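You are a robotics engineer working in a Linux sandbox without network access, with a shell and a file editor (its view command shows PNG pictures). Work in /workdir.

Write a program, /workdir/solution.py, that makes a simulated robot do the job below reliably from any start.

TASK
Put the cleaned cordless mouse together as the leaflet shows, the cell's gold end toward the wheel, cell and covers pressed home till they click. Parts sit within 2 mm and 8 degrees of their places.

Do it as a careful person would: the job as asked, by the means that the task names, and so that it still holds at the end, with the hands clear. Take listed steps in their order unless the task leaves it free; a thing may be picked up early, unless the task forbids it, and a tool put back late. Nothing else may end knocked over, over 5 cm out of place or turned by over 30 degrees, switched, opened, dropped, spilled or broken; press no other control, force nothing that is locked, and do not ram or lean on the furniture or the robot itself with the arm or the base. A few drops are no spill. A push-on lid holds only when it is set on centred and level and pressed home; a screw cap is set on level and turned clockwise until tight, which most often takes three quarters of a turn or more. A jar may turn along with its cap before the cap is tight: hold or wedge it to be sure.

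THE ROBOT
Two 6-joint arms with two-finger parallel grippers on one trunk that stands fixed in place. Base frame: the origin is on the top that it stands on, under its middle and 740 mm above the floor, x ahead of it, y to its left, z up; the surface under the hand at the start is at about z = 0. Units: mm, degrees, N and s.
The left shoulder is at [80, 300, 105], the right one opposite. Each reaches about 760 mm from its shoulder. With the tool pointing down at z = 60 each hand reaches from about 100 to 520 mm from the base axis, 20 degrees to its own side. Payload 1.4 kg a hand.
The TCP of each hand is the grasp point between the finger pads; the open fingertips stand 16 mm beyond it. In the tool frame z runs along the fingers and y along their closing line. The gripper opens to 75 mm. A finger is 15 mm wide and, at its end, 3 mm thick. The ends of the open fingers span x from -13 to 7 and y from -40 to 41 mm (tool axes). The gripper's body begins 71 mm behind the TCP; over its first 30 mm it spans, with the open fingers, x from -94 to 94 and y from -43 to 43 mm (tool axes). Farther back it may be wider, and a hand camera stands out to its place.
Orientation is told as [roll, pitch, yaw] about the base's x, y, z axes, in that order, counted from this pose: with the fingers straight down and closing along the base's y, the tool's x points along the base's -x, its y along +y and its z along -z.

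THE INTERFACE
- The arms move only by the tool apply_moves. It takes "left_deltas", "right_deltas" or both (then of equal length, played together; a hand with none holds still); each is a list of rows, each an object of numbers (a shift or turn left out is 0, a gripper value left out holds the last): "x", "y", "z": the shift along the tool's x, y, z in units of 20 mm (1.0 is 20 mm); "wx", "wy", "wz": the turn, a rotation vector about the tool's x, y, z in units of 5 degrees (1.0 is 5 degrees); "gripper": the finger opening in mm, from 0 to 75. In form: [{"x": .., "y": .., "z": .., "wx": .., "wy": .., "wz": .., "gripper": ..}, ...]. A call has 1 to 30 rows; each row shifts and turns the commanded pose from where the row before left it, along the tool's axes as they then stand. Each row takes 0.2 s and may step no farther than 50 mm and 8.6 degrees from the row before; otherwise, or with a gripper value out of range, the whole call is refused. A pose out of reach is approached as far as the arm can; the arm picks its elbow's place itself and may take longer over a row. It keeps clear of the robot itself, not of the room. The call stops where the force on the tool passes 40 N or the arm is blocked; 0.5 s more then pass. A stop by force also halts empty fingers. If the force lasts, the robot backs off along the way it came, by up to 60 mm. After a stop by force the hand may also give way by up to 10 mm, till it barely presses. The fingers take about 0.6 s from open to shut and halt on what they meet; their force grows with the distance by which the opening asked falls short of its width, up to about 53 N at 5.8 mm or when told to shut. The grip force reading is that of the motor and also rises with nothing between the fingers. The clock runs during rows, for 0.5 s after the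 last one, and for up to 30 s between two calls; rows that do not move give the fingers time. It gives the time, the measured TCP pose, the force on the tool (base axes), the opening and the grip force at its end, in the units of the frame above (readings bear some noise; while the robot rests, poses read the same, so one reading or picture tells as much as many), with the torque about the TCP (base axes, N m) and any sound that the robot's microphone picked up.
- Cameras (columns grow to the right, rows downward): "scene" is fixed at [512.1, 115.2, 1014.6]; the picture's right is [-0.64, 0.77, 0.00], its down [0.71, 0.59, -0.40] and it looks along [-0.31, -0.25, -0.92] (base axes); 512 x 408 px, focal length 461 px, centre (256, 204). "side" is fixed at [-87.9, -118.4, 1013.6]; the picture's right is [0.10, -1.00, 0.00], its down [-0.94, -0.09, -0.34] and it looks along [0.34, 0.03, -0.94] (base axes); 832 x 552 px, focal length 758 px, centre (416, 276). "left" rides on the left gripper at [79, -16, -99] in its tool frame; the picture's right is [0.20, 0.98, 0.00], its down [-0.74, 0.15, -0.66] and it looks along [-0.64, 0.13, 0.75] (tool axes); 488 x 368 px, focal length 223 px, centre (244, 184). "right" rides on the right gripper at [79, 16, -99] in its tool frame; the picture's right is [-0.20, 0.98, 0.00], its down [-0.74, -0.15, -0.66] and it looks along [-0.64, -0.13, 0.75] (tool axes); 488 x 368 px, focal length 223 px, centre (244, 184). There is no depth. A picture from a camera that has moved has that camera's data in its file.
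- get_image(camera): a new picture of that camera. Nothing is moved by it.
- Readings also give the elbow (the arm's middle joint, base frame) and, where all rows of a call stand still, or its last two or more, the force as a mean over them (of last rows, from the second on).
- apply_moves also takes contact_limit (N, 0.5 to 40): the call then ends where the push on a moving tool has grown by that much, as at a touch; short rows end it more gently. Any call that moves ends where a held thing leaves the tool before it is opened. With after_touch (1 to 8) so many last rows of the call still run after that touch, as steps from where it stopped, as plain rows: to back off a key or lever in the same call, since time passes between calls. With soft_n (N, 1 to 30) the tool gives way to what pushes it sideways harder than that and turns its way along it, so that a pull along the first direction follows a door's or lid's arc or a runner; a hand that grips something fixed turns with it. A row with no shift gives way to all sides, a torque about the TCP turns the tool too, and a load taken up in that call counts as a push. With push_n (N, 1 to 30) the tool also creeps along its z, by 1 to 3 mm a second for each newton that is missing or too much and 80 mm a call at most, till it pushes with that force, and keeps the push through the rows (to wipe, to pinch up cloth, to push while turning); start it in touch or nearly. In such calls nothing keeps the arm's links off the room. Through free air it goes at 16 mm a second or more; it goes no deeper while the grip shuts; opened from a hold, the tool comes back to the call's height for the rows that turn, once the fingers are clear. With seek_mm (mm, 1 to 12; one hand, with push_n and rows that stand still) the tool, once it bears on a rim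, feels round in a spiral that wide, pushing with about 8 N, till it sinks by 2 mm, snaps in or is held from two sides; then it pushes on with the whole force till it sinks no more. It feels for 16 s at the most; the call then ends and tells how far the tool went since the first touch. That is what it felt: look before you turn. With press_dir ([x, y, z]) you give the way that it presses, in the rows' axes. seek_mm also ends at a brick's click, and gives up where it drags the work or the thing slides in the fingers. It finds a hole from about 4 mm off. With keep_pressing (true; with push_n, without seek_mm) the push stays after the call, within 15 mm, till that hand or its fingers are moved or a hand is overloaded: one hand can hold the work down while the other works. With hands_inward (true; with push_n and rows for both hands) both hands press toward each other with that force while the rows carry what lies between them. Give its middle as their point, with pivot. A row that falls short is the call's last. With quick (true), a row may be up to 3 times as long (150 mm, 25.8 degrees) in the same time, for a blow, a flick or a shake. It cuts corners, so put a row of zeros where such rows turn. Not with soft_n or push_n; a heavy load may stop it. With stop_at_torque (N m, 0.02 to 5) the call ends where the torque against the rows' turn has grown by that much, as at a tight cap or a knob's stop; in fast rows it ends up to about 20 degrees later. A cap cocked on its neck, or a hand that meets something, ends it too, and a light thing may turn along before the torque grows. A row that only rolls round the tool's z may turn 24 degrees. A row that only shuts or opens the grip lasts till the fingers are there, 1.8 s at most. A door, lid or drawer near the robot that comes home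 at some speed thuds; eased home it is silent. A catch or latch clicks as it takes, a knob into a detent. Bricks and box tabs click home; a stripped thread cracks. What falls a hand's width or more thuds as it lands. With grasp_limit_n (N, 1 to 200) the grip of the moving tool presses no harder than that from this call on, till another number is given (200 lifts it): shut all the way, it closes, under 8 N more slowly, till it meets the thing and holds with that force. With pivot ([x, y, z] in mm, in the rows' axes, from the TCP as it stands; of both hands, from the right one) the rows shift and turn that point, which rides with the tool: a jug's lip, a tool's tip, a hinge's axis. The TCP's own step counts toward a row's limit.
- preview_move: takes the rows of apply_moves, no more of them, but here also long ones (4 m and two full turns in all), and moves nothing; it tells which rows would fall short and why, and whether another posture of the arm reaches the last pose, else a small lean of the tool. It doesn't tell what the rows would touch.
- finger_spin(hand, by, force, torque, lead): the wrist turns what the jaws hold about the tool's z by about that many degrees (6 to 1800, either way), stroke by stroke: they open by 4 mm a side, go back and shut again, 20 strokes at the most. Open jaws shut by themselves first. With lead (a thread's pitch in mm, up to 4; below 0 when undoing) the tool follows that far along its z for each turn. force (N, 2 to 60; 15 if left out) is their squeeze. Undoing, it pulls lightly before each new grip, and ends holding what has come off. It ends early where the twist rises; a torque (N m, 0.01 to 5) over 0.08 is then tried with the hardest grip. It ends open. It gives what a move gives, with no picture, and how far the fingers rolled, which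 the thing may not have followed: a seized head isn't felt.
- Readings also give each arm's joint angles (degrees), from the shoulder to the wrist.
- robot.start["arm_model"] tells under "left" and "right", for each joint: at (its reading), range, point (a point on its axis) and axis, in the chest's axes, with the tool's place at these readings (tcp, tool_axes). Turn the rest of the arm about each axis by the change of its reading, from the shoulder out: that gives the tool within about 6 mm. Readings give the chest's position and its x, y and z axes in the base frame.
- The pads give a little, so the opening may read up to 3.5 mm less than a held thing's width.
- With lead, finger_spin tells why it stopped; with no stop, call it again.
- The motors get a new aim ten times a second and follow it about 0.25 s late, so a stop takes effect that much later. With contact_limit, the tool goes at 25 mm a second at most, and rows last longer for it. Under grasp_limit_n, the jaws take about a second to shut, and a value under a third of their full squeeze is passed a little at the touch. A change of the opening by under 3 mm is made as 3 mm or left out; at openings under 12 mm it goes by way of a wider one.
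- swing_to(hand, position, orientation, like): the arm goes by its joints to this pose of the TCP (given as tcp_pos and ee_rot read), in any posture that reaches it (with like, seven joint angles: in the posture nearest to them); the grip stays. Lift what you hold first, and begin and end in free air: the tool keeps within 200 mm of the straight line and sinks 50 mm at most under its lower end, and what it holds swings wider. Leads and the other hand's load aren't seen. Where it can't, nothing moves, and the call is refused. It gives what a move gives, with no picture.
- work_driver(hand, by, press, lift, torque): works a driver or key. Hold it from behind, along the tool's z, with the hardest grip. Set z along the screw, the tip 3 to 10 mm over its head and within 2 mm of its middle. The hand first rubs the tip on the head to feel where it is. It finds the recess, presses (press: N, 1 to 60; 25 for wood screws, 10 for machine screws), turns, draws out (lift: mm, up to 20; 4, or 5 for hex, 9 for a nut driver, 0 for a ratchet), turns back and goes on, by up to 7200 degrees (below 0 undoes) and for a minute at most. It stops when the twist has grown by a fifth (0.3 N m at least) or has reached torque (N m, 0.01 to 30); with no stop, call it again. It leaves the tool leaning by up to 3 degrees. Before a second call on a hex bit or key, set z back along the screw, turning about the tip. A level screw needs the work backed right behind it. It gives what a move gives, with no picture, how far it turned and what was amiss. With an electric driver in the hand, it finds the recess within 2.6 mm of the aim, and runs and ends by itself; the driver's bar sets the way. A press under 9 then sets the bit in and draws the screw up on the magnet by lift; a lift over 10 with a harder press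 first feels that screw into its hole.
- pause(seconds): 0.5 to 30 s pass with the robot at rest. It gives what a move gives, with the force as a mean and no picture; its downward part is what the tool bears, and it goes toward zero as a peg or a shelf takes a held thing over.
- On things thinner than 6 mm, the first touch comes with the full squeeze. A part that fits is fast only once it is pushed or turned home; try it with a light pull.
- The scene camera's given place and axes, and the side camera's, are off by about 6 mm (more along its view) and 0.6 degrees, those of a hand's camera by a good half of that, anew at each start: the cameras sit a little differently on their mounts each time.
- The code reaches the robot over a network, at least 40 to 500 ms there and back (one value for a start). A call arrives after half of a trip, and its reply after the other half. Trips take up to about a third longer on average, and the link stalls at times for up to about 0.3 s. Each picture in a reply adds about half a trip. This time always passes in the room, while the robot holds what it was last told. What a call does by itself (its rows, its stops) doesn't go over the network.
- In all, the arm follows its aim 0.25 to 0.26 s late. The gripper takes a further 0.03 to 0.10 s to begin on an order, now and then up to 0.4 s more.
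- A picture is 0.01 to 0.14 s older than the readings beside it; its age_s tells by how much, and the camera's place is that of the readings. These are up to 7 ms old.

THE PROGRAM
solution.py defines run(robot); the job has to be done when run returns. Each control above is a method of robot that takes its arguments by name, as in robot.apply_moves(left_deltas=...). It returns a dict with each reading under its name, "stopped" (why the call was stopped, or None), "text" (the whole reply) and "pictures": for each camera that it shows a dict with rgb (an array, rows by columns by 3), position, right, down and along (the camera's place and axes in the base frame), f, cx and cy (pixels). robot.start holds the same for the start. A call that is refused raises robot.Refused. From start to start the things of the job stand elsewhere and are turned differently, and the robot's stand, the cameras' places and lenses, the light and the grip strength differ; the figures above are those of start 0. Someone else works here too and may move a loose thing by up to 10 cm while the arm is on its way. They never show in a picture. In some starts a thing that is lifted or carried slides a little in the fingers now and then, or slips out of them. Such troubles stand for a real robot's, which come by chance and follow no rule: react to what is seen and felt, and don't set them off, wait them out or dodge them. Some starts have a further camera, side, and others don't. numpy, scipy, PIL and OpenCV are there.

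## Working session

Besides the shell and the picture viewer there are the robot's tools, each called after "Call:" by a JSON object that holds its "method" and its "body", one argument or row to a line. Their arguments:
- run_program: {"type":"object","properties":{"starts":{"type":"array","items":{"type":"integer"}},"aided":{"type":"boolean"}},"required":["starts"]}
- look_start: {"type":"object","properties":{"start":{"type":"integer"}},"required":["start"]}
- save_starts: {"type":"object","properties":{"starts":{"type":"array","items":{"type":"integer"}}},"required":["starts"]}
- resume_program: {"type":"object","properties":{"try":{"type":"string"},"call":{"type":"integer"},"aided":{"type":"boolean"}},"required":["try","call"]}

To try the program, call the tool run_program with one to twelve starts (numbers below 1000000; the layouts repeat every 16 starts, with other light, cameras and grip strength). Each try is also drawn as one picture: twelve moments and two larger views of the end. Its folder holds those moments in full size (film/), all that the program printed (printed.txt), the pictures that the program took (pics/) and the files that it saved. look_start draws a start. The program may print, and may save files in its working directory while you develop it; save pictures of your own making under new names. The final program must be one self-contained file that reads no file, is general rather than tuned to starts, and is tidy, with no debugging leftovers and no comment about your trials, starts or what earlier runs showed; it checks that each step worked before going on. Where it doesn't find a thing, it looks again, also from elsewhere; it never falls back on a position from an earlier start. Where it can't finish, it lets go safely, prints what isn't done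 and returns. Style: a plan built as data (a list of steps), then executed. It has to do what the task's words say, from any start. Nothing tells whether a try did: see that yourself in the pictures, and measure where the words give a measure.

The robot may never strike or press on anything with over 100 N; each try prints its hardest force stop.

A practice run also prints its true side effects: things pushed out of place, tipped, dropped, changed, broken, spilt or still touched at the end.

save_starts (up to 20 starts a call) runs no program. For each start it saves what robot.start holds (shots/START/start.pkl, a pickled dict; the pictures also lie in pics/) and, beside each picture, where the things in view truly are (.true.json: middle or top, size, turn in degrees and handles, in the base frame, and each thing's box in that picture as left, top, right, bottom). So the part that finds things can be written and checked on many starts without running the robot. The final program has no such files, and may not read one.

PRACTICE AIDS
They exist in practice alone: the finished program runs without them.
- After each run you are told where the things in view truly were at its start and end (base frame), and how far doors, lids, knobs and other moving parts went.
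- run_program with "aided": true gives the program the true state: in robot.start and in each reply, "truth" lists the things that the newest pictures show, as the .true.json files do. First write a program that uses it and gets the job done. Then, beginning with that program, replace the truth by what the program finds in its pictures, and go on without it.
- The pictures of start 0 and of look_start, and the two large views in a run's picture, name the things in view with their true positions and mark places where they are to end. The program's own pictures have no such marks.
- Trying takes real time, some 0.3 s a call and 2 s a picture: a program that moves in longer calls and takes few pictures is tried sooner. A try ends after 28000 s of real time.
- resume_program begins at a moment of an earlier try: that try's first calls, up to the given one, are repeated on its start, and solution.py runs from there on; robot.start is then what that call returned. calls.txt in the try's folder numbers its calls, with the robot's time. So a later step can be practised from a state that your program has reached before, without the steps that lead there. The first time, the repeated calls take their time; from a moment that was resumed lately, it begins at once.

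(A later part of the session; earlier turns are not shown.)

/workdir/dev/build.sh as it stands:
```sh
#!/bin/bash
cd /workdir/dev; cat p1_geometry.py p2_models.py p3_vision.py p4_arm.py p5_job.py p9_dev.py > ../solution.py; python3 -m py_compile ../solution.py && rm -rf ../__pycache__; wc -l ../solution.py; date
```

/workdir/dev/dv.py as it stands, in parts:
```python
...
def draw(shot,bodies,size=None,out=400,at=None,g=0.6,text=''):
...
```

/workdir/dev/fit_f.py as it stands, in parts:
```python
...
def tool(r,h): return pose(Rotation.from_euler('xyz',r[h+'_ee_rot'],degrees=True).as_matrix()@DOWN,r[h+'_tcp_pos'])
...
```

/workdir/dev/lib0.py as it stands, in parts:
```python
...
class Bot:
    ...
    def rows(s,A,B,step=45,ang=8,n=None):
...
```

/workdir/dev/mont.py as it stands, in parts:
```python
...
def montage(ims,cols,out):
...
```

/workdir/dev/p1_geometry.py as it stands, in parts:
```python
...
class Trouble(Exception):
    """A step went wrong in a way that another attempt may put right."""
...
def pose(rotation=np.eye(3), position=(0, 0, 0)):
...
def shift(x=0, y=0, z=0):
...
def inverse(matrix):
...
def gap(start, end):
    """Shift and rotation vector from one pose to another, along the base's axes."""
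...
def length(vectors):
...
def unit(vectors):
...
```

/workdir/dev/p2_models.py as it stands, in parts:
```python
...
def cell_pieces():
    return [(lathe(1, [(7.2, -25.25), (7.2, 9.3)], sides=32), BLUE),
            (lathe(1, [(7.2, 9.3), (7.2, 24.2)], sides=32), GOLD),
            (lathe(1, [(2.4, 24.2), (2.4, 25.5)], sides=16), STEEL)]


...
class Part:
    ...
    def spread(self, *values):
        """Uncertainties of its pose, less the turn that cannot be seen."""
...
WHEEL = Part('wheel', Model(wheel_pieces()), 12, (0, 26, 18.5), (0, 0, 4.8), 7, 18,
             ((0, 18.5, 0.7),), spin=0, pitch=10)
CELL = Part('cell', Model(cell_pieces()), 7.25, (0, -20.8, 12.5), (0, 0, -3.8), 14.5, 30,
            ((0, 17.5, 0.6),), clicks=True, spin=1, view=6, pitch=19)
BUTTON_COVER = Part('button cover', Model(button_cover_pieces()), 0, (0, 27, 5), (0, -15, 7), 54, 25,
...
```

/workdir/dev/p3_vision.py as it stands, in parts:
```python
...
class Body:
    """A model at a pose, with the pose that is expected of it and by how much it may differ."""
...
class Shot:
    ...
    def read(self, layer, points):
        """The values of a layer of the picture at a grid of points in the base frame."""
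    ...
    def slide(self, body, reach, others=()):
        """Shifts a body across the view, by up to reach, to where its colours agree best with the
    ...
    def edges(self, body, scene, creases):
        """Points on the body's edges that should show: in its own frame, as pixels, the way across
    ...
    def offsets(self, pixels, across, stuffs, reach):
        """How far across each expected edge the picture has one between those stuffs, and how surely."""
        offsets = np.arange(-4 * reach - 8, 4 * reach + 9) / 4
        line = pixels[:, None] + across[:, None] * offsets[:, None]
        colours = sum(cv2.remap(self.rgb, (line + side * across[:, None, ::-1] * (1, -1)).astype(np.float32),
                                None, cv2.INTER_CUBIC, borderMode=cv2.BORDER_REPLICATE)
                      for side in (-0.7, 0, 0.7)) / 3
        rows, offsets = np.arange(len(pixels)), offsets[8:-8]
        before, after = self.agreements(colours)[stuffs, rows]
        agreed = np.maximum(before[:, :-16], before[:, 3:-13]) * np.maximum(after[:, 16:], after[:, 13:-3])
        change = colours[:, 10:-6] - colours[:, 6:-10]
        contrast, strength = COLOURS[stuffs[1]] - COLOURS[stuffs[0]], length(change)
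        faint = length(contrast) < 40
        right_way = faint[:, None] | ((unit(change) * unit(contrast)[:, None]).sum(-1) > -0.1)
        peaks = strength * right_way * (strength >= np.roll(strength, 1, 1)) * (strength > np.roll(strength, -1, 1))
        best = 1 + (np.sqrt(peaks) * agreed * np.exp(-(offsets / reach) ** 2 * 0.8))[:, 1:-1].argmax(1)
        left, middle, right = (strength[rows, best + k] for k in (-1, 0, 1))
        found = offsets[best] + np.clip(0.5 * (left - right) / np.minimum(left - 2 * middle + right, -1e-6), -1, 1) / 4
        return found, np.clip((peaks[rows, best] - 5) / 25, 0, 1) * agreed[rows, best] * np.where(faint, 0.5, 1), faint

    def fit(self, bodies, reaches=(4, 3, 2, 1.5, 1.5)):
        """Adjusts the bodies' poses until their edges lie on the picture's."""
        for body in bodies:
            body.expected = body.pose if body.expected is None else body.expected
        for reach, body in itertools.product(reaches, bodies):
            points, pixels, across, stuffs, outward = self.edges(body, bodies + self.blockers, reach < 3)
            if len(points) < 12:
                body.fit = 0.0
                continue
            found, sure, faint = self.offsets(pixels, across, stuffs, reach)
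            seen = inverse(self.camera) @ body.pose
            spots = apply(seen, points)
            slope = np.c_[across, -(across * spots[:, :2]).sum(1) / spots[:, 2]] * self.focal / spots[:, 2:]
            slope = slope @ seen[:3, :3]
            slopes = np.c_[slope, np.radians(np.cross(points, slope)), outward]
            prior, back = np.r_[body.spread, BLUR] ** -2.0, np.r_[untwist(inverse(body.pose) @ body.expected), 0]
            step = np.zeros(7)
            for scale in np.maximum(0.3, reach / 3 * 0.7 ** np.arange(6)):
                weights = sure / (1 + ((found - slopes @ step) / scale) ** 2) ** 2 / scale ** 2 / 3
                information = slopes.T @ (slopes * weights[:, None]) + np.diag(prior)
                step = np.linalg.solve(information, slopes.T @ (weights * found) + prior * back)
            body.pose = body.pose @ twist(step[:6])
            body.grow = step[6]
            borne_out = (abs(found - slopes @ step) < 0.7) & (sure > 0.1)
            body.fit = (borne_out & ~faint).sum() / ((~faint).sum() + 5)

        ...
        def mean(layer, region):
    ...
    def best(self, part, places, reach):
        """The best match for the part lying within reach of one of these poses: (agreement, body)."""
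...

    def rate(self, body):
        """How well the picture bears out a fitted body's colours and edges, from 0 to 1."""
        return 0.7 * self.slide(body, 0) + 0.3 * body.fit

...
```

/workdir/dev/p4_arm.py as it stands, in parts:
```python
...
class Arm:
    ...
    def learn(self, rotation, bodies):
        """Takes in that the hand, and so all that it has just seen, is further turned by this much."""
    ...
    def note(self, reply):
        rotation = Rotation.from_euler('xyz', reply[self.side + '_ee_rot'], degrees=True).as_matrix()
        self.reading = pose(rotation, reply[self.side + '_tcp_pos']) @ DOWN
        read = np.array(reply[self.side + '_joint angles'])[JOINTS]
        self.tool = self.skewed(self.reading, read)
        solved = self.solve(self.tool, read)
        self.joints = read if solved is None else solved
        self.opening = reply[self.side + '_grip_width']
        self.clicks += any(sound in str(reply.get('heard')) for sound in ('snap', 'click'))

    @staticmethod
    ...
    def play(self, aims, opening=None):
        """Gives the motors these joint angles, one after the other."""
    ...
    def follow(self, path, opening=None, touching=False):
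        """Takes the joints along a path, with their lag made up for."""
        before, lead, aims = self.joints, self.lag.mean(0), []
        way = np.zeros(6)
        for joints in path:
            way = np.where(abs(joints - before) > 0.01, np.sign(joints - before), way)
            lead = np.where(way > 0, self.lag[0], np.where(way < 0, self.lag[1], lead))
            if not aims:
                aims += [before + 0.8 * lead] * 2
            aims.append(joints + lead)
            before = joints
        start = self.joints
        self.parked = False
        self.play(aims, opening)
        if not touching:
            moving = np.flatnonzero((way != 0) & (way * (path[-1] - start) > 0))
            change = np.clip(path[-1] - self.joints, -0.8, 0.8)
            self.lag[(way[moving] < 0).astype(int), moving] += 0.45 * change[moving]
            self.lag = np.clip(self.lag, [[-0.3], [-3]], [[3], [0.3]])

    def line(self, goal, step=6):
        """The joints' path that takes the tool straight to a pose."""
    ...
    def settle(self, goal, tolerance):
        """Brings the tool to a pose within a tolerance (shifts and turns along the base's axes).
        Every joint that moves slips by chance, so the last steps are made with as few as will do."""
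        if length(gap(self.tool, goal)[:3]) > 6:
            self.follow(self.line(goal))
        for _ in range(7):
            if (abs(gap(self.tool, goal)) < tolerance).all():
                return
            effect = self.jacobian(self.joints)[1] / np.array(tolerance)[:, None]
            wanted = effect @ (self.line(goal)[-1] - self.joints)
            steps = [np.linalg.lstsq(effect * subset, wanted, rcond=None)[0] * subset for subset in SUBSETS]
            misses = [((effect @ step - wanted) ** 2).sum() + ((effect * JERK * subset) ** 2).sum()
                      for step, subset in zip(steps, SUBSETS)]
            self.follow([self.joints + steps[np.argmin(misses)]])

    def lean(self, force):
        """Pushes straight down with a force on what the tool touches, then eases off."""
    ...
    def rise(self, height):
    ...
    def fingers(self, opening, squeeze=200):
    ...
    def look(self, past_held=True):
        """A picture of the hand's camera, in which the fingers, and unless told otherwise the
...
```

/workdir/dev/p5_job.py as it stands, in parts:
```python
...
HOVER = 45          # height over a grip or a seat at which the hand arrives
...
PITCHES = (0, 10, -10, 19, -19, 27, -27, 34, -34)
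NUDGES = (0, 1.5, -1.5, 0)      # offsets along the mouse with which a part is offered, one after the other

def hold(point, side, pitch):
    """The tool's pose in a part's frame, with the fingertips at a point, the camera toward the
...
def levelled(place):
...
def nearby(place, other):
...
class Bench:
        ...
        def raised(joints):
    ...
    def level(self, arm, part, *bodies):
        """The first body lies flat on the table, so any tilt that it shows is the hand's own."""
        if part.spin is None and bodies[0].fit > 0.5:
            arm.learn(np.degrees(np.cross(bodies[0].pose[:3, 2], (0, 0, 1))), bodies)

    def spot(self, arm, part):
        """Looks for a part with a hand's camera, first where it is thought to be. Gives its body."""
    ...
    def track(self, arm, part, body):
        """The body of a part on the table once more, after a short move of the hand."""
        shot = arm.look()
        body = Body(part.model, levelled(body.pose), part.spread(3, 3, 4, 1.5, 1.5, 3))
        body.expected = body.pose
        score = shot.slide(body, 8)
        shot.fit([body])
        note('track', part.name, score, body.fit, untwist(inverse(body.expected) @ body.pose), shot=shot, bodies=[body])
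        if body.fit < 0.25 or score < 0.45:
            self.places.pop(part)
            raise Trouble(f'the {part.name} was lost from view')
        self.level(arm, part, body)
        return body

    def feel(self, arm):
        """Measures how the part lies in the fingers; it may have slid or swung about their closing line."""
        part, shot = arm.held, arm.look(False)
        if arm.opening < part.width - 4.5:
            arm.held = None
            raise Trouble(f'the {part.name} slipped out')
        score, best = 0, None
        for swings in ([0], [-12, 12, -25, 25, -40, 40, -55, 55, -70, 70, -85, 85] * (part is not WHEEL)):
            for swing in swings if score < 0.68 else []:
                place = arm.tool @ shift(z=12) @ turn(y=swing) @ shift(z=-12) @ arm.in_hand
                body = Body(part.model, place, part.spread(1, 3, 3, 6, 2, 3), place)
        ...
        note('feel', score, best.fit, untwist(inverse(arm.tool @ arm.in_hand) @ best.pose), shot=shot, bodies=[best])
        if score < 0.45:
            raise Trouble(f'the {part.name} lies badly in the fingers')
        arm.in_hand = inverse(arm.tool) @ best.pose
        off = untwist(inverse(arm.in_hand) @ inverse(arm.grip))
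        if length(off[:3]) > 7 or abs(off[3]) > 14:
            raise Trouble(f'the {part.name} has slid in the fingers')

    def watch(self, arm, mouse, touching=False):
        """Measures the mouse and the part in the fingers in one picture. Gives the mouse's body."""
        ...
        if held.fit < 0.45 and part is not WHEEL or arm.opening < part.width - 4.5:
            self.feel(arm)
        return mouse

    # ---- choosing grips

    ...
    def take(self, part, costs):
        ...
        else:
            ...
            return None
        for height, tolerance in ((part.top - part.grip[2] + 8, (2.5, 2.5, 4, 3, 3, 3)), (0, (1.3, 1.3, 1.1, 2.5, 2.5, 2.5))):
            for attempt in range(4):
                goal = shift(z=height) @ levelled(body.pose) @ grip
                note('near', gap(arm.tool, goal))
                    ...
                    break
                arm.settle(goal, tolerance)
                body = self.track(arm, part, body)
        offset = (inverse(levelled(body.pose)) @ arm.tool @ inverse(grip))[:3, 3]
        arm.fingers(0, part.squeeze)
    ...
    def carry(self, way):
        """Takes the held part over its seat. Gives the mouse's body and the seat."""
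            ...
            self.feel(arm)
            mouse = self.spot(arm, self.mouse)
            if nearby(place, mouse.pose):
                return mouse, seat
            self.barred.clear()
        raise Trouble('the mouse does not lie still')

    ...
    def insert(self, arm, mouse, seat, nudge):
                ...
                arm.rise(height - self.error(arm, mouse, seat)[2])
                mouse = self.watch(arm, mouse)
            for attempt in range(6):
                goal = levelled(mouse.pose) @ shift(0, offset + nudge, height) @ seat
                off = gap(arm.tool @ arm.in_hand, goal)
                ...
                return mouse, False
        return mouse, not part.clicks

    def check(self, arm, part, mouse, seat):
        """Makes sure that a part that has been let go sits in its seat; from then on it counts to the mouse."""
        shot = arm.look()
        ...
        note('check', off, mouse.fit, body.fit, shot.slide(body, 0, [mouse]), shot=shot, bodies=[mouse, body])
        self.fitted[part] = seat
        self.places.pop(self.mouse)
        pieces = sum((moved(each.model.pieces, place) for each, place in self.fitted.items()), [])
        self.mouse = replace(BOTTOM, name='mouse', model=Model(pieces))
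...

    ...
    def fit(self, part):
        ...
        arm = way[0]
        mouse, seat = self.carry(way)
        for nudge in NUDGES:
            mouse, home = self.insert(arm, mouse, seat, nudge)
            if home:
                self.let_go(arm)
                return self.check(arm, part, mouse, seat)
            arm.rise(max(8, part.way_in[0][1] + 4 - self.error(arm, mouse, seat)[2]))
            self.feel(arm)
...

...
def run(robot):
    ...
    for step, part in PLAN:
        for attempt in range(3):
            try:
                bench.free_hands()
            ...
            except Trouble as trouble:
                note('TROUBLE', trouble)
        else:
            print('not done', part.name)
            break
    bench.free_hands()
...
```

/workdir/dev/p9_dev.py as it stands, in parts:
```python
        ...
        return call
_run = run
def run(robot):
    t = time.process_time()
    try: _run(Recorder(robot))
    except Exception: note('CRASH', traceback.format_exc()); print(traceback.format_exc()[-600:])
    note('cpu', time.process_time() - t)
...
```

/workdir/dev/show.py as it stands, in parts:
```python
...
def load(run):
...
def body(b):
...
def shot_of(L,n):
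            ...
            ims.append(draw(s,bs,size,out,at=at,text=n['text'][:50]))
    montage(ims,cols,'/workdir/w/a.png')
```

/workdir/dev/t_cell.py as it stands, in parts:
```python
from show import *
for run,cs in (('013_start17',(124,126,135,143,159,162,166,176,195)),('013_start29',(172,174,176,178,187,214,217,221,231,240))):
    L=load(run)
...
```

```bash
cd /workdir/dev; export OMP_NUM_THREADS=1; cp p3_vision.py /tmp/p3.bak; python3 - <<'E'
s=open('p3_vision.py').read()
s=s.replace('''        left, middle, right = (strength[rows, best + k] for k in (-1, 0, 1))
        found = offsets[best] + np.clip(0.5 * (left - right) / np.minimum(left - 2 * middle + right, -1e-6), -1, 1) / 4
''','''        light = np.maximum(colours, 0) ** 2.2
        near = np.clip(best[:, None] + np.arange(-5, 6), 0, len(offsets) - 1)
        steep = ((light[:, 10:-6] - light[:, 6:-10]) * change[rows, best, None]).sum(-1)[rows[:, None], near]
        steep = np.maximum(steep - 0.5 * steep.max(1, keepdims=True), 0) + 1e-6
        found = (offsets[near] * steep).sum(1) / steep.sum(1)
''')
open('p3_vision.py','w').write(s)
E
python3 t_cell.py
```

```text
124 spot cell  tool z 73.0 cell [233.37 344.62   7.07] in tool [-33.23 -10.75  58.15] ['194.5/0.1/0.81/-0.23', '195.0/-0.7/0.79/-0.21', '195.2/-0.8/0.80/-0.20']
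126 track cell tool z 36.3 cell [232.21 347.41   3.69] in tool [-8.25  3.84 31.65] ['157.9/2.2/0.90/-0.39', '160.0/3.4/0.91/-0.27', '160.2/3.2/0.92/-0.26']
135 track cell tool z 17.9 cell [231.13 350.79   4.05] in tool [-3.3   4.89 13.53] ['141.7/2.8/0.88/-0.40', '142.6/3.2/0.90/-0.34', '142.7/3.2/0.90/-0.33']
143 track cell tool z 18.3 cell [232.57 351.96   1.73] in tool [-5.82  5.19 15.42] ['142.4/2.1/0.91/-0.28', '142.4/2.1/0.91/-0.27', '145.7/3.1/0.93/-0.06']
159 track cell tool z 18.3 cell [232.07 351.38   2.72] in tool [-5.04  5.01 14.66] ['141.3/2.0/0.90/-0.35', '144.3/2.9/0.93/-0.17', '144.6/3.2/0.93/-0.17']
162 feel 0.76  tool z 45.1 cell [234.75 347.33  30.02] in tool [-4.79  0.46 14.29] ['143.6/2.5/0.90/-0.01', '143.6/2.5/0.89/0.00', '143.7/2.5/0.90/0.01']
166 feel 0.61  tool z 67.5 cell [202.58 -76.03  52.55] in tool [-4.68  0.39 14.25] ['140.0/-2.1/0.50/-0.22', '143.4/-1.4/0.58/-0.11', '143.6/-1.3/0.58/-0.07']
176 watch (0.7 tool z 41.7 cell [190.83 -78.88  28.48] in tool [-3.47  0.34 12.81] ['141.4/3.3/0.90/-0.53', '141.5/3.2/0.88/-0.50', '141.7/3.0/0.87/-0.50']
195 watch (0.7 tool z 29.1 cell [192.77 -78.38  13.24] in tool [-5.34  0.66 14.96] ['136.8/-2.7/0.67/0.08', '140.0/-1.9/0.57/-0.20', '144.6/0.7/0.82/-0.28']
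172 spot cell  tool z 72.4 cell [221.51 322.56   1.51] in tool [-35.55  -5.96  62.55] ['191.4/6.2/0.85/-0.17', '191.7/6.1/0.86/-0.14', '192.2/6.0/0.85/-0.10']
174 track cell tool z 35.5 cell [216.13 322.52   2.13] in tool [-6.97  4.07 32.88] ['151.8/4.9/0.92/-0.42', '151.9/5.0/0.92/-0.41', '152.6/4.0/0.91/-0.37']
176 track cell tool z 34.7 cell [216.4  323.59   2.9 ] in tool [-8.5   2.08 30.69] ['151.2/4.6/0.94/-0.37', '151.3/4.4/0.94/-0.36', '151.4/4.4/0.94/-0.35']
178 track cell tool z 27.2 cell [214.53 323.18   3.42] in tool [-3.98 -0.94 23.79] ['142.6/6.1/0.91/-0.46', '142.9/5.0/0.92/-0.46', '142.9/5.2/0.92/-0.46']
187 track cell tool z 13.7 cell [214.54 323.76   0.96] in tool [-2.75 -0.49 12.57] ['133.0/5.0/0.94/-0.38', '133.1/4.7/0.95/-0.37', '133.2/4.7/0.95/-0.35']
214 track cell tool z 12.9 cell [214.2  323.61   0.74] in tool [-2.39 -0.56 12.12] ['132.3/5.5/0.96/-0.42', '132.3/5.0/0.96/-0.41', '132.6/4.7/0.95/-0.38']
217 feel 0.82  tool z 36.7 cell [214.69 316.94  25.86] in tool [-2.46 -0.01 10.74] ['131.5/5.0/0.93/-0.22', '131.6/5.1/0.94/-0.21', '131.7/5.2/0.95/-0.20']
221 feel 0.69  tool z 56.9 cell [213.02   7.97  46.35] in tool [-2.62  0.02 10.72] ['131.5/-1.8/0.59/-0.22', '131.7/-1.0/0.59/-0.18', '131.7/-0.9/0.60/-0.16']
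231 watch (0.6 tool z 36.8 cell [205.51   4.35  25.35] in tool [-3.33  0.47 11.3 ] ['129.8/-1.4/0.73/-0.03', '129.9/-1.1/0.73/-0.00', '132.7/1.1/0.86/-0.54']
240 watch (0.6 tool z 30.1 cell [207.33   0.5   18.92] in tool [-3.04  0.43 11.2 ] ['126.9/-2.6/0.67/-0.03', '132.3/-1.2/0.78/-0.45', '132.4/-1.1/0.79/-0.43']
```

```bash
cd /workdir/dev; export OMP_NUM_THREADS=1; cp /tmp/p3.bak p3_vision.py; python3 - <<'E'
from show import *
ims=[]
for run,c0 in (('013_start17',143),('013_start17',195)):
    L=load(run)
    for n in L[2]:
        if n['call']==c0 and 'pic' in n:
            s=shot_of(L,n); bs=[body(b) for b in n['bodies']]; b=bs[-1]; s.blockers+=bs[:-1]
            c=Body(CELL.model,shift(*unit(b.pose[:3,3]-s.camera[:3,3])*6)@b.pose,CELL.spread(8,8,8,4,1,5))
            for reach in (4,3,2,1.5,1.5,1.5):
                s.fit([c],(reach,))
                P,px,ac,st,ow=s.edges(c,[c]+s.blockers,reach<3); f,su,fa=s.offsets(px,ac,st,reach)
                ax=(inverse(s.camera)@c.pose)[:2,1]; ax/=length(ax)
                al=ac@ax; g=lambda m: f'{m.sum()}:{np.median(f[m]*np.sign(al[m])):.2f}/{su[m].mean():.2f}' if m.any() else '-'
                e=abs(al)>.6
                print(c0,reach,'%.1f %.1f'%(length(c.pose[:3,3]-s.camera[:3,3]),np.degrees(np.arcsin(c.pose[2,1]))),'neg',g(e&(P[:,1]<-20)),'band',g(e&(abs(P[:,1]-9.3)<.1)),'pos',g(e&(P[:,1]>20)),'sides',np.median((f*ow)[~e]).round(2), (inverse(c.pose)@s.camera)[:3,3])
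            s=shot_of(L,n); ims+=[draw(s,[],66,500,at=b.pose[:3,3]),draw(s,[c],66,500,at=b.pose[:3,3])]
montage(ims[2:],2,'/workdir/w/a.png')
E
```

```text
143 4 145.6 3.6 neg 24:-0.15/0.90 band 21:-0.07/0.95 pos 21:-0.16/0.69 sides -0.25 [ 17.02 -33.35 140.73]
143 3 145.5 3.4 neg 24:-0.09/0.90 band 22:-0.08/0.95 pos 21:-0.11/0.66 sides -0.25 [ 16.96 -33.88 140.51]
143 2 145.6 3.4 neg 42:-0.17/0.60 band 43:-0.06/0.96 pos 23:-0.10/0.68 sides -0.23 [ 16.95 -34.04 140.53]
143 1.5 145.8 3.4 neg 42:-0.03/0.55 band 45:-0.06/0.96 pos 22:-0.11/0.66 sides -0.24 [ 16.97 -34.15 140.74]
143 1.5 145.8 3.2 neg 43:-0.08/0.54 band 46:-0.06/0.96 pos 20:-0.03/0.69 sides -0.22 [ 16.96 -34.54 140.6 ]
143 1.5 145.7 3.3 neg 43:-0.08/0.56 band 45:-0.06/0.96 pos 21:-0.07/0.69 sides -0.23 [ 16.96 -34.32 140.61]
195 4 143.6 -0.9 neg 24:-0.06/0.84 band 20:0.01/0.92 pos 5:-1.25/0.06 sides -0.53 [ 14.03 -38.98 137.54]
195 3 145.7 -1.8 neg 17:-0.70/0.77 band 19:0.03/0.93 pos 6:-0.60/0.02 sides -0.3 [ 14.62 -41.61 138.88]
195 2 144.9 0.6 neg 35:-0.73/0.41 band 39:0.02/0.93 pos 19:0.01/0.17 sides -0.34 [ 14.66 -35.37 139.76]
195 1.5 144.5 0.6 neg 37:-0.20/0.41 band 39:-0.01/0.93 pos 19:-0.06/0.17 sides -0.4 [ 14.54 -35.31 139.34]
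195 1.5 144.9 1.2 neg 33:-0.28/0.36 band 41:-0.02/0.89 pos 18:-0.06/0.19 sides -0.37 [ 14.53 -34.23 140.03]
195 1.5 144.7 0.7 neg 34:-0.31/0.34 band 40:-0.01/0.93 pos 20:-0.02/0.20 sides -0.39 [ 14.49 -35.31 139.56]
```

View /workdir/w/a.png

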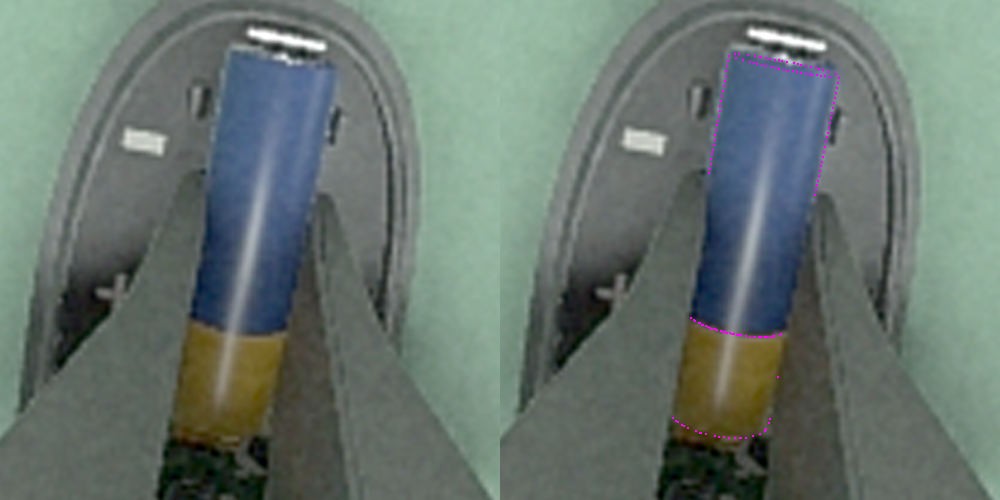

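```bash
cd /workdir/dev; export OMP_NUM_THREADS=1; python3 - <<'E'
from show import *
L=load('013_start29')
for i,(n,kw,r) in enumerate(L[1]):
    if isinstance(r,dict) and r.get('heard'): print(i,n,r['heard'])
for i in range(236,262):
    n,kw,r=L[1][i]
    if 'left_tcp_pos' in r: print(i,n,r['left_tcp_pos'], r['left_ee_rot'], r['left_force'], r['left_grip_width'],r['stopped'])
L2=load('013_start17')
for i in range(191,200):
    n,kw,r=L2[1][i]
    if 'left_tcp_pos' in r: print(i,n,r['left_tcp_pos'], r['left_ee_rot'], r['left_force'], r['left_grip_width'],r.get('heard'))
print(list(L[1][239][2].keys()))
E
python3 show.py 013_start29 237,249,251,252 110 450 4 raw; ls /workdir/runs/013_start29 /workdir/runs/013_start29/film
```

```text
255 apply_moves snap
237 apply_moves [203.2, 1.2, 28.8] [4.4, 28.0, -179.7] [-5.0, 1.7, 12.3] 13.4 None
238 apply_moves [204.2, 0.9, 30.1] [4.6, 28.3, -179.5] [-0.3, 0.6, 0.7] 13.4 None
240 apply_moves [201.2, 1.9, 26.3] [4.0, 27.7, 179.8] [-2.7, -0.2, 17.7] 13.4 None
241 apply_moves [204.3, 1.0, 30.1] [4.4, 28.7, -179.7] [0.2, 0.7, 2.8] 13.4 None
243 apply_moves [199.8, 4.3, 21.5] [3.3, 27.5, 179.2] [-1.4, -0.2, 21.8] 13.4 None
244 apply_moves [203.9, 0.5, 30.0] [4.4, 28.9, -179.8] [0.9, 0.1, 3.3] 13.4 None
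246 apply_moves [197.6, 3.9, 19.2] [3.2, 27.1, 179.0] [0.6, -2.8, 30.4] 13.4 None
247 apply_moves [203.4, 0.8, 29.8] [4.5, 29.0, -179.7] [0.3, -0.2, 3.8] 13.4 None
249 apply_moves [205.2, 2.9, 48.9] [4.0, 29.1, -179.7] [-0.5, 0.2, -2.9] 13.4 None
252 apply_moves [206.2, 4.7, 69.2] [3.6, 29.1, -179.8] [0.0, 0.3, -1.6] 13.4 None
254 apply_moves [205.6, -70.4, 35.5] [1.5, 17.7, 178.7] [-3.0, 1.7, 4.1] 13.4 None
255 apply_moves [204.5, -69.8, 28.7] [2.1, 20.5, 178.7] [-8.0, 2.8, 17.4] 13.1 None
256 apply_moves [205.3, -70.6, 30.7] [2.2, 20.8, 178.7] [0.0, 2.6, 1.6] 13.1 None
257 apply_moves [205.7, -69.7, 31.0] [2.1, 20.8, 178.7] [-0.5, 0.5, -0.3] 27.2 None
258 apply_moves [206.4, -69.0, 70.1] [1.7, 20.8, 178.5] [0.2, -0.5, -0.9] 27.2 None
260 apply_moves [377.2, 303.9, 98.6] [9.5, 7.7, -70.7] [3.4, -0.5, -0.3] 27.2 None
261 apply_moves [79.8, 522.5, 115.6] [-1.2, -4.2, 83.7] [0.7, 2.6, 0.1] 27.2 None
192 apply_moves [191.8, -77.4, 28.2] [3.8, 18.2, -178.0] [-1.8, 0.3, 5.4] 13.3 None
193 apply_moves [192.3, -77.4, 29.1] [3.9, 18.3, -177.9] [-0.3, 0.4, 0.1] 13.3 None
195 apply_moves [189.8, -75.3, 22.5] [3.0, 17.7, -178.3] [-0.1, -0.2, 10.9] 13.3 snap
196 apply_moves [192.3, -76.9, 25.4] [3.5, 18.2, -178.0] [-0.1, 0.6, 0.5] 13.3 None
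197 apply_moves [192.2, -78.0, 25.8] [3.7, 18.3, -178.0] [-1.2, 1.1, -0.1] 27.3 None
198 apply_moves [193.9, -79.4, 67.5] [4.2, 18.4, -177.7] [0.3, -0.5, -1.5] 27.3 None
['stopped', 'text', 'taken', 'pictures']
/workdir/runs/013_start29:
calls.txt
film
film.png
log.pkl
notes.txt
pics
printed.txt
solution.py

/workdir/runs/013_start29/film:
00_0s.png
01_30s.png
02_64s.png
03_91s.png
04_116s.png
05_148s.png
06_204s.png
07_245s.png
08_311s.png
09_386s.png
10_505s.png
11_584s.png
```

View /workdir/w/a.png

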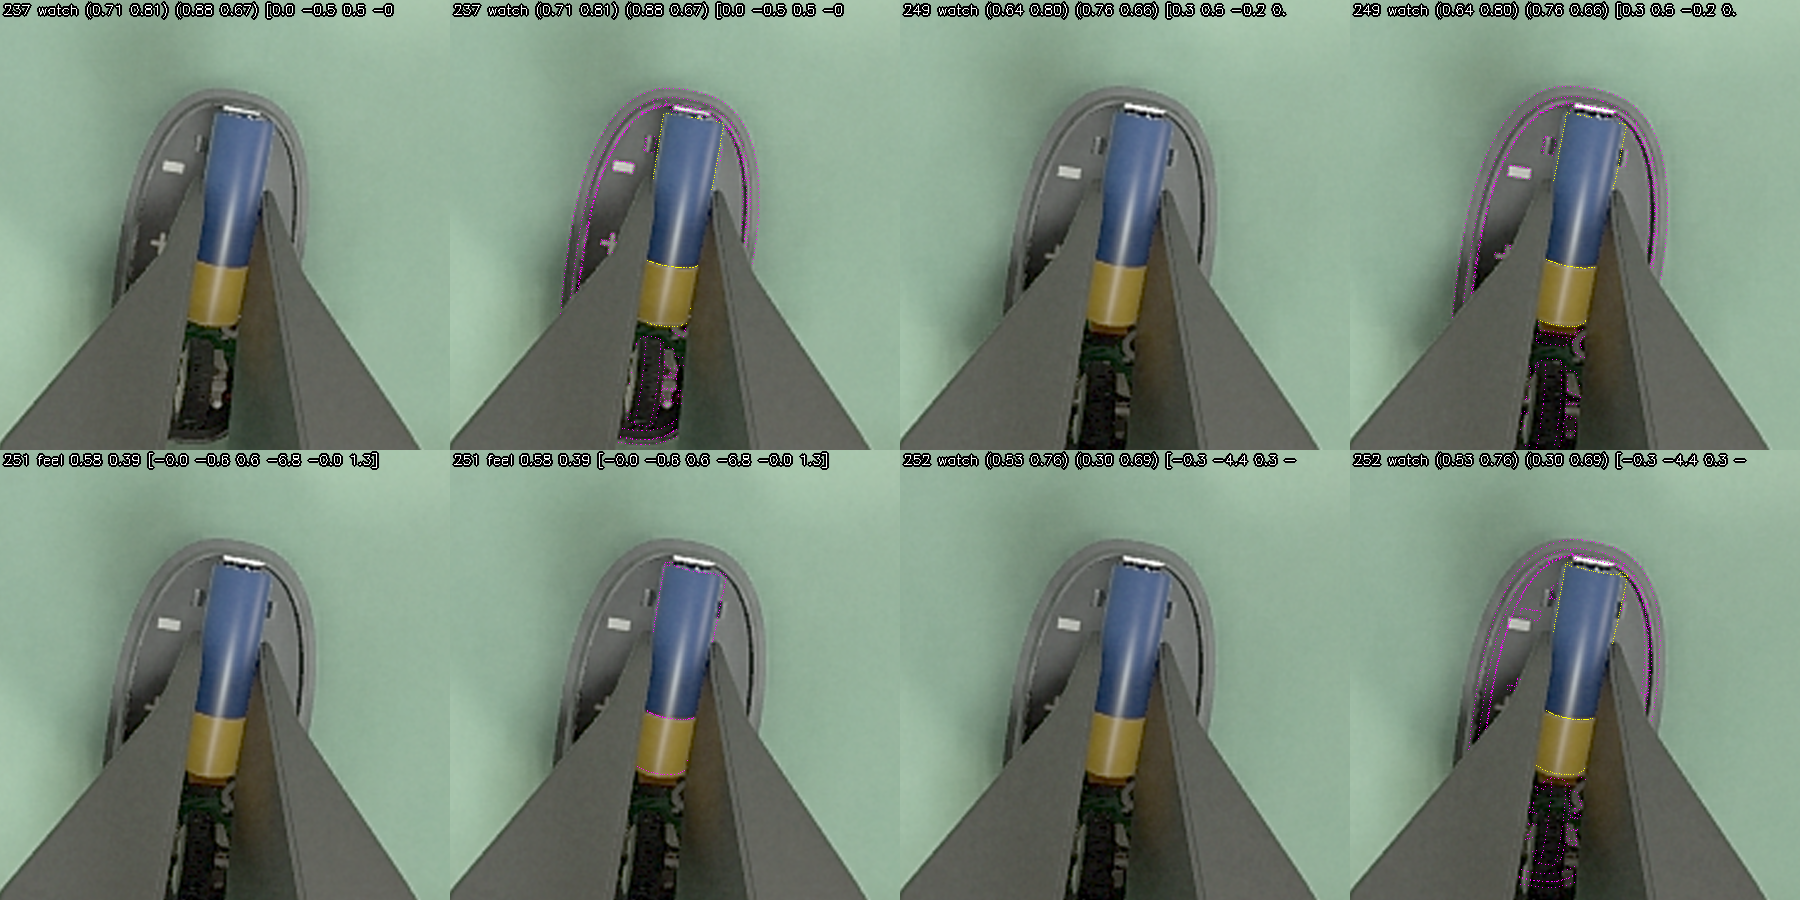

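```bash
cd /workdir/dev; export OMP_NUM_THREADS=1; python3 - <<'E'
def sub(f,*pairs):
    s=open(f).read()
    for a,b in zip(pairs[::2],pairs[1::2]):
        assert s.count(a)==1,(f,a,s.count(a)); s=s.replace(a,b)
    open(f,'w').write(s)
sub('p2_models.py','''(7.2, -25.25), (7.2, 9.3)''','''(7.15, -25), (7.15, 9.2)''','(7.2, 9.3), (7.2, 24.2)','(7.15, 9.2), (7.15, 24)','(2.4, 24.2), (2.4, 25.5)','(2.4, 24), (2.4, 25.2)',
 "(0, -20.8, 12.5)","(0, -20.8, 13)","((0, 17.5, 0.6),), clicks","((0, 17, 0.6),), clicks")
sub('p3_vision.py',"            body.grow = step[6]\n","",
'''    def rate(self, body):''','''    def rate(self, body, others=()):''',
"self.slide(body, 0) + 0.3","self.slide(body, 0, others) + 0.3")
sub('p4_arm.py',
'''        self.opening = reply[self.side + '_grip_width']
''','''        self.opening = reply[self.side + '_grip_width']
        self.bearing = reply[self.side + '_force'][2] > 5.5  # whether the tool presses down on something
''',
"        if not touching:\n            moving","        if not touching and not self.bearing:\n            moving",
'''        Every joint that moves slips by chance, so the last steps are made with as few as will do."""
        if length(gap(self.tool, goal)[:3]) > 6:
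            self.follow(self.line(goal))
        for _ in range(7):
            if (abs(gap(self.tool, goal)) < tolerance).all():
                return
''','''        Every joint that moves slips by chance, so the last steps are made with as few as will do.
        If the tool comes to bear on something, it stays above that; gives by how much the pose was raised."""
        height = goal[2, 3]
        if length(gap(self.tool, goal)[:3]) > 6:
            self.follow(self.line(goal))
        for _ in range(7):
            if self.bearing:
                self.play([self.joints])
                goal = shift(z=max(0, self.tool[2, 3] + 1.5 - goal[2, 3])) @ goal
            if (abs(gap(self.tool, goal)) < tolerance).all():
                break
''',
'''            self.follow([self.joints + steps[np.argmin(misses)]])
''','''            self.follow([self.joints + steps[np.argmin(misses)]])
        return goal[2, 3] - height
''')
sub('p5_job.py',
'''        if part.spin is None and bodies[0].fit > 0.5:
            arm.learn(np.degrees(np.cross(bodies[0].pose[:3, 2], (0, 0, 1))), bodies)
''','''        if bodies[0].fit > 0.5:
            axis = bodies[0].pose[:3, 2 if part.spin is None else part.spin]
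            share = 1 if part.spin is None else -0.6 * axis[2]
            arm.learn(share * np.degrees(np.cross(axis, (0, 0, 1))), bodies)
''',
'''    def feel(self, arm):
        """Measures how the part lies in the fingers; it may have slid or swung about their closing line."""
        part, shot = arm.held, arm.look(False)
''','''    def feel(self, arm, *behind):
        """Measures how the part lies in the fingers; it may have slid or swung about their closing line."""
        part, shot = arm.held, arm.look(False)
        shot.blockers += behind
''',
'''                shot.slide(body, 8)
                shot.fit([body])
                score, best = max((score, best), (shot.rate(body), body), key=lambda match: match[0])
''','''                shot.slide(body, 8, behind)
                shot.fit([body])
                score, best = max((score, best), (shot.rate(body, behind) - abs(swing) / 1000, body),
                                  key=lambda match: match[0])
''',
'''        if score < 0.45:
            raise Trouble(f'the {part.name} lies badly in the fingers')
''','''        if score < 0.45:
            if part is WHEEL:
                return
            raise Trouble(f'the {part.name} lies badly in the fingers')
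''',
'''arm.opening < part.width - 4.5:
            self.feel(arm)
        return mouse''','''arm.opening < part.width - 4.5:
            self.feel(arm, mouse)
        return mouse''',
'''        for height, tolerance in ((part.top - part.grip[2] + 8, (2.5, 2.5, 4, 3, 3, 3)), (0, (1.3, 1.3, 1.1, 2.5, 2.5, 2.5))):
''','''        for height, tolerance in ((part.top - part.grip[2] + 8, (2.5, 2.5, 4, 3, 3, 3)),
                                  (0, (1.3, 1.3, 1.1, 2.5, 2.5, 2.5))):
''',
'''                arm.settle(goal, tolerance)
                body = self.track(arm, part, body)
''','''                height += arm.settle(goal, tolerance)
                body = self.track(arm, part, body)
        if height > 4:
            arm.rise(HOVER)
            raise Trouble(f'the fingers do not get down round the {part.name}')
''',
'''            self.feel(arm)
            mouse = self.spot(arm, self.mouse)
            if nearby(place, mouse.pose):
''','''            mouse = self.spot(arm, self.mouse)
            self.feel(arm, mouse)
            if nearby(place, mouse.pose):
''',
'''        return mouse, not part.clicks

''','''        return mouse, off[2] < 4 and length(off[:2]) < 2.5 and length(off[3:]) < 6

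    def press(self, arm, part, mouse, seat):
        """Presses a part that lies in its seat home with the shut fingers. Gives whether it clicked."""
        clicks = arm.clicks
        arm.fingers(0, 15)
        over = hold((0, part.grip[1] / 2, part.top + 9), *arm.grip_way[1:2], 0)
        for _ in range(2):
            arm.settle(levelled(mouse.pose) @ seat @ over, (0.8, 0.8, 2, 2, 2, 4))
            mouse, _ = self.check(arm, part, mouse, seat)
        arm.follow(arm.line(shift(z=-11) @ levelled(mouse.pose) @ seat @ over, 2), touching=True)
        for force in (9, 17, 27):
            if arm.clicks == clicks:
                arm.lean(force)
        note('pressed', arm.clicks - clicks)
        arm.rise(HOVER - 15)
        return arm.clicks > clicks

''',
'''        """Makes sure that a part that has been let go sits in its seat; from then on it counts to the mouse."""''',
'''        """Measures a part that has been let go in the mouse. Gives the mouse's body and how far the
        part is off its seat."""''',
'''        self.fitted[part] = seat
        self.places.pop(self.mouse)
''','''        return mouse, off

    def add(self, part, mouse, seat):
        """From now on the part counts to the mouse."""
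        self.fitted[part] = seat
        self.places.pop(self.mouse)
''',
'''        mouse, seat = self.carry(way)
        for nudge in NUDGES:''','''        mouse, seat = self.carry(way)
        clicks, arm.grip_way = arm.clicks, way
        for nudge in NUDGES:''',
'''                return self.check(arm, part, mouse, seat)
''','''                mouse, off = self.check(arm, part, mouse, seat)
                if part.clicks and arm.clicks == clicks and not self.press(arm, part, mouse, seat):
                    raise Fatal('no click')
                return self.add(part, mouse, seat)
''',
'''            self.feel(arm)
            mouse = self.watch(arm, mouse)
''','''            mouse = self.watch(arm, mouse)
            self.feel(arm, mouse)
''',
"NUDGES = (0, 1.5, -1.5, 0) ","NUDGES = (0, 1.5, -1.5, 3, -3) ",
'''                note('TROUBLE', trouble)
''','''                note('TROUBLE', trouble)
                if 'left the tool' in str(trouble) or 'slipped out' in str(trouble):
                    raise Fatal(f'{part.name}: {trouble}')
''',"for attempt in range(3):\n            try","for attempt in range(4):\n            try")
sub('p9_dev.py',"_run = run\n","class Fatal(Exception): pass\n_run = run\n",
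"    except Exception: note('CRASH'","    except Fatal as e: note('FATAL', e); print('FATAL', e)\n    except Exception: note('CRASH'")
E
./build.sh
```

```text
1390 ../solution.py
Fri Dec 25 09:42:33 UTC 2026
```

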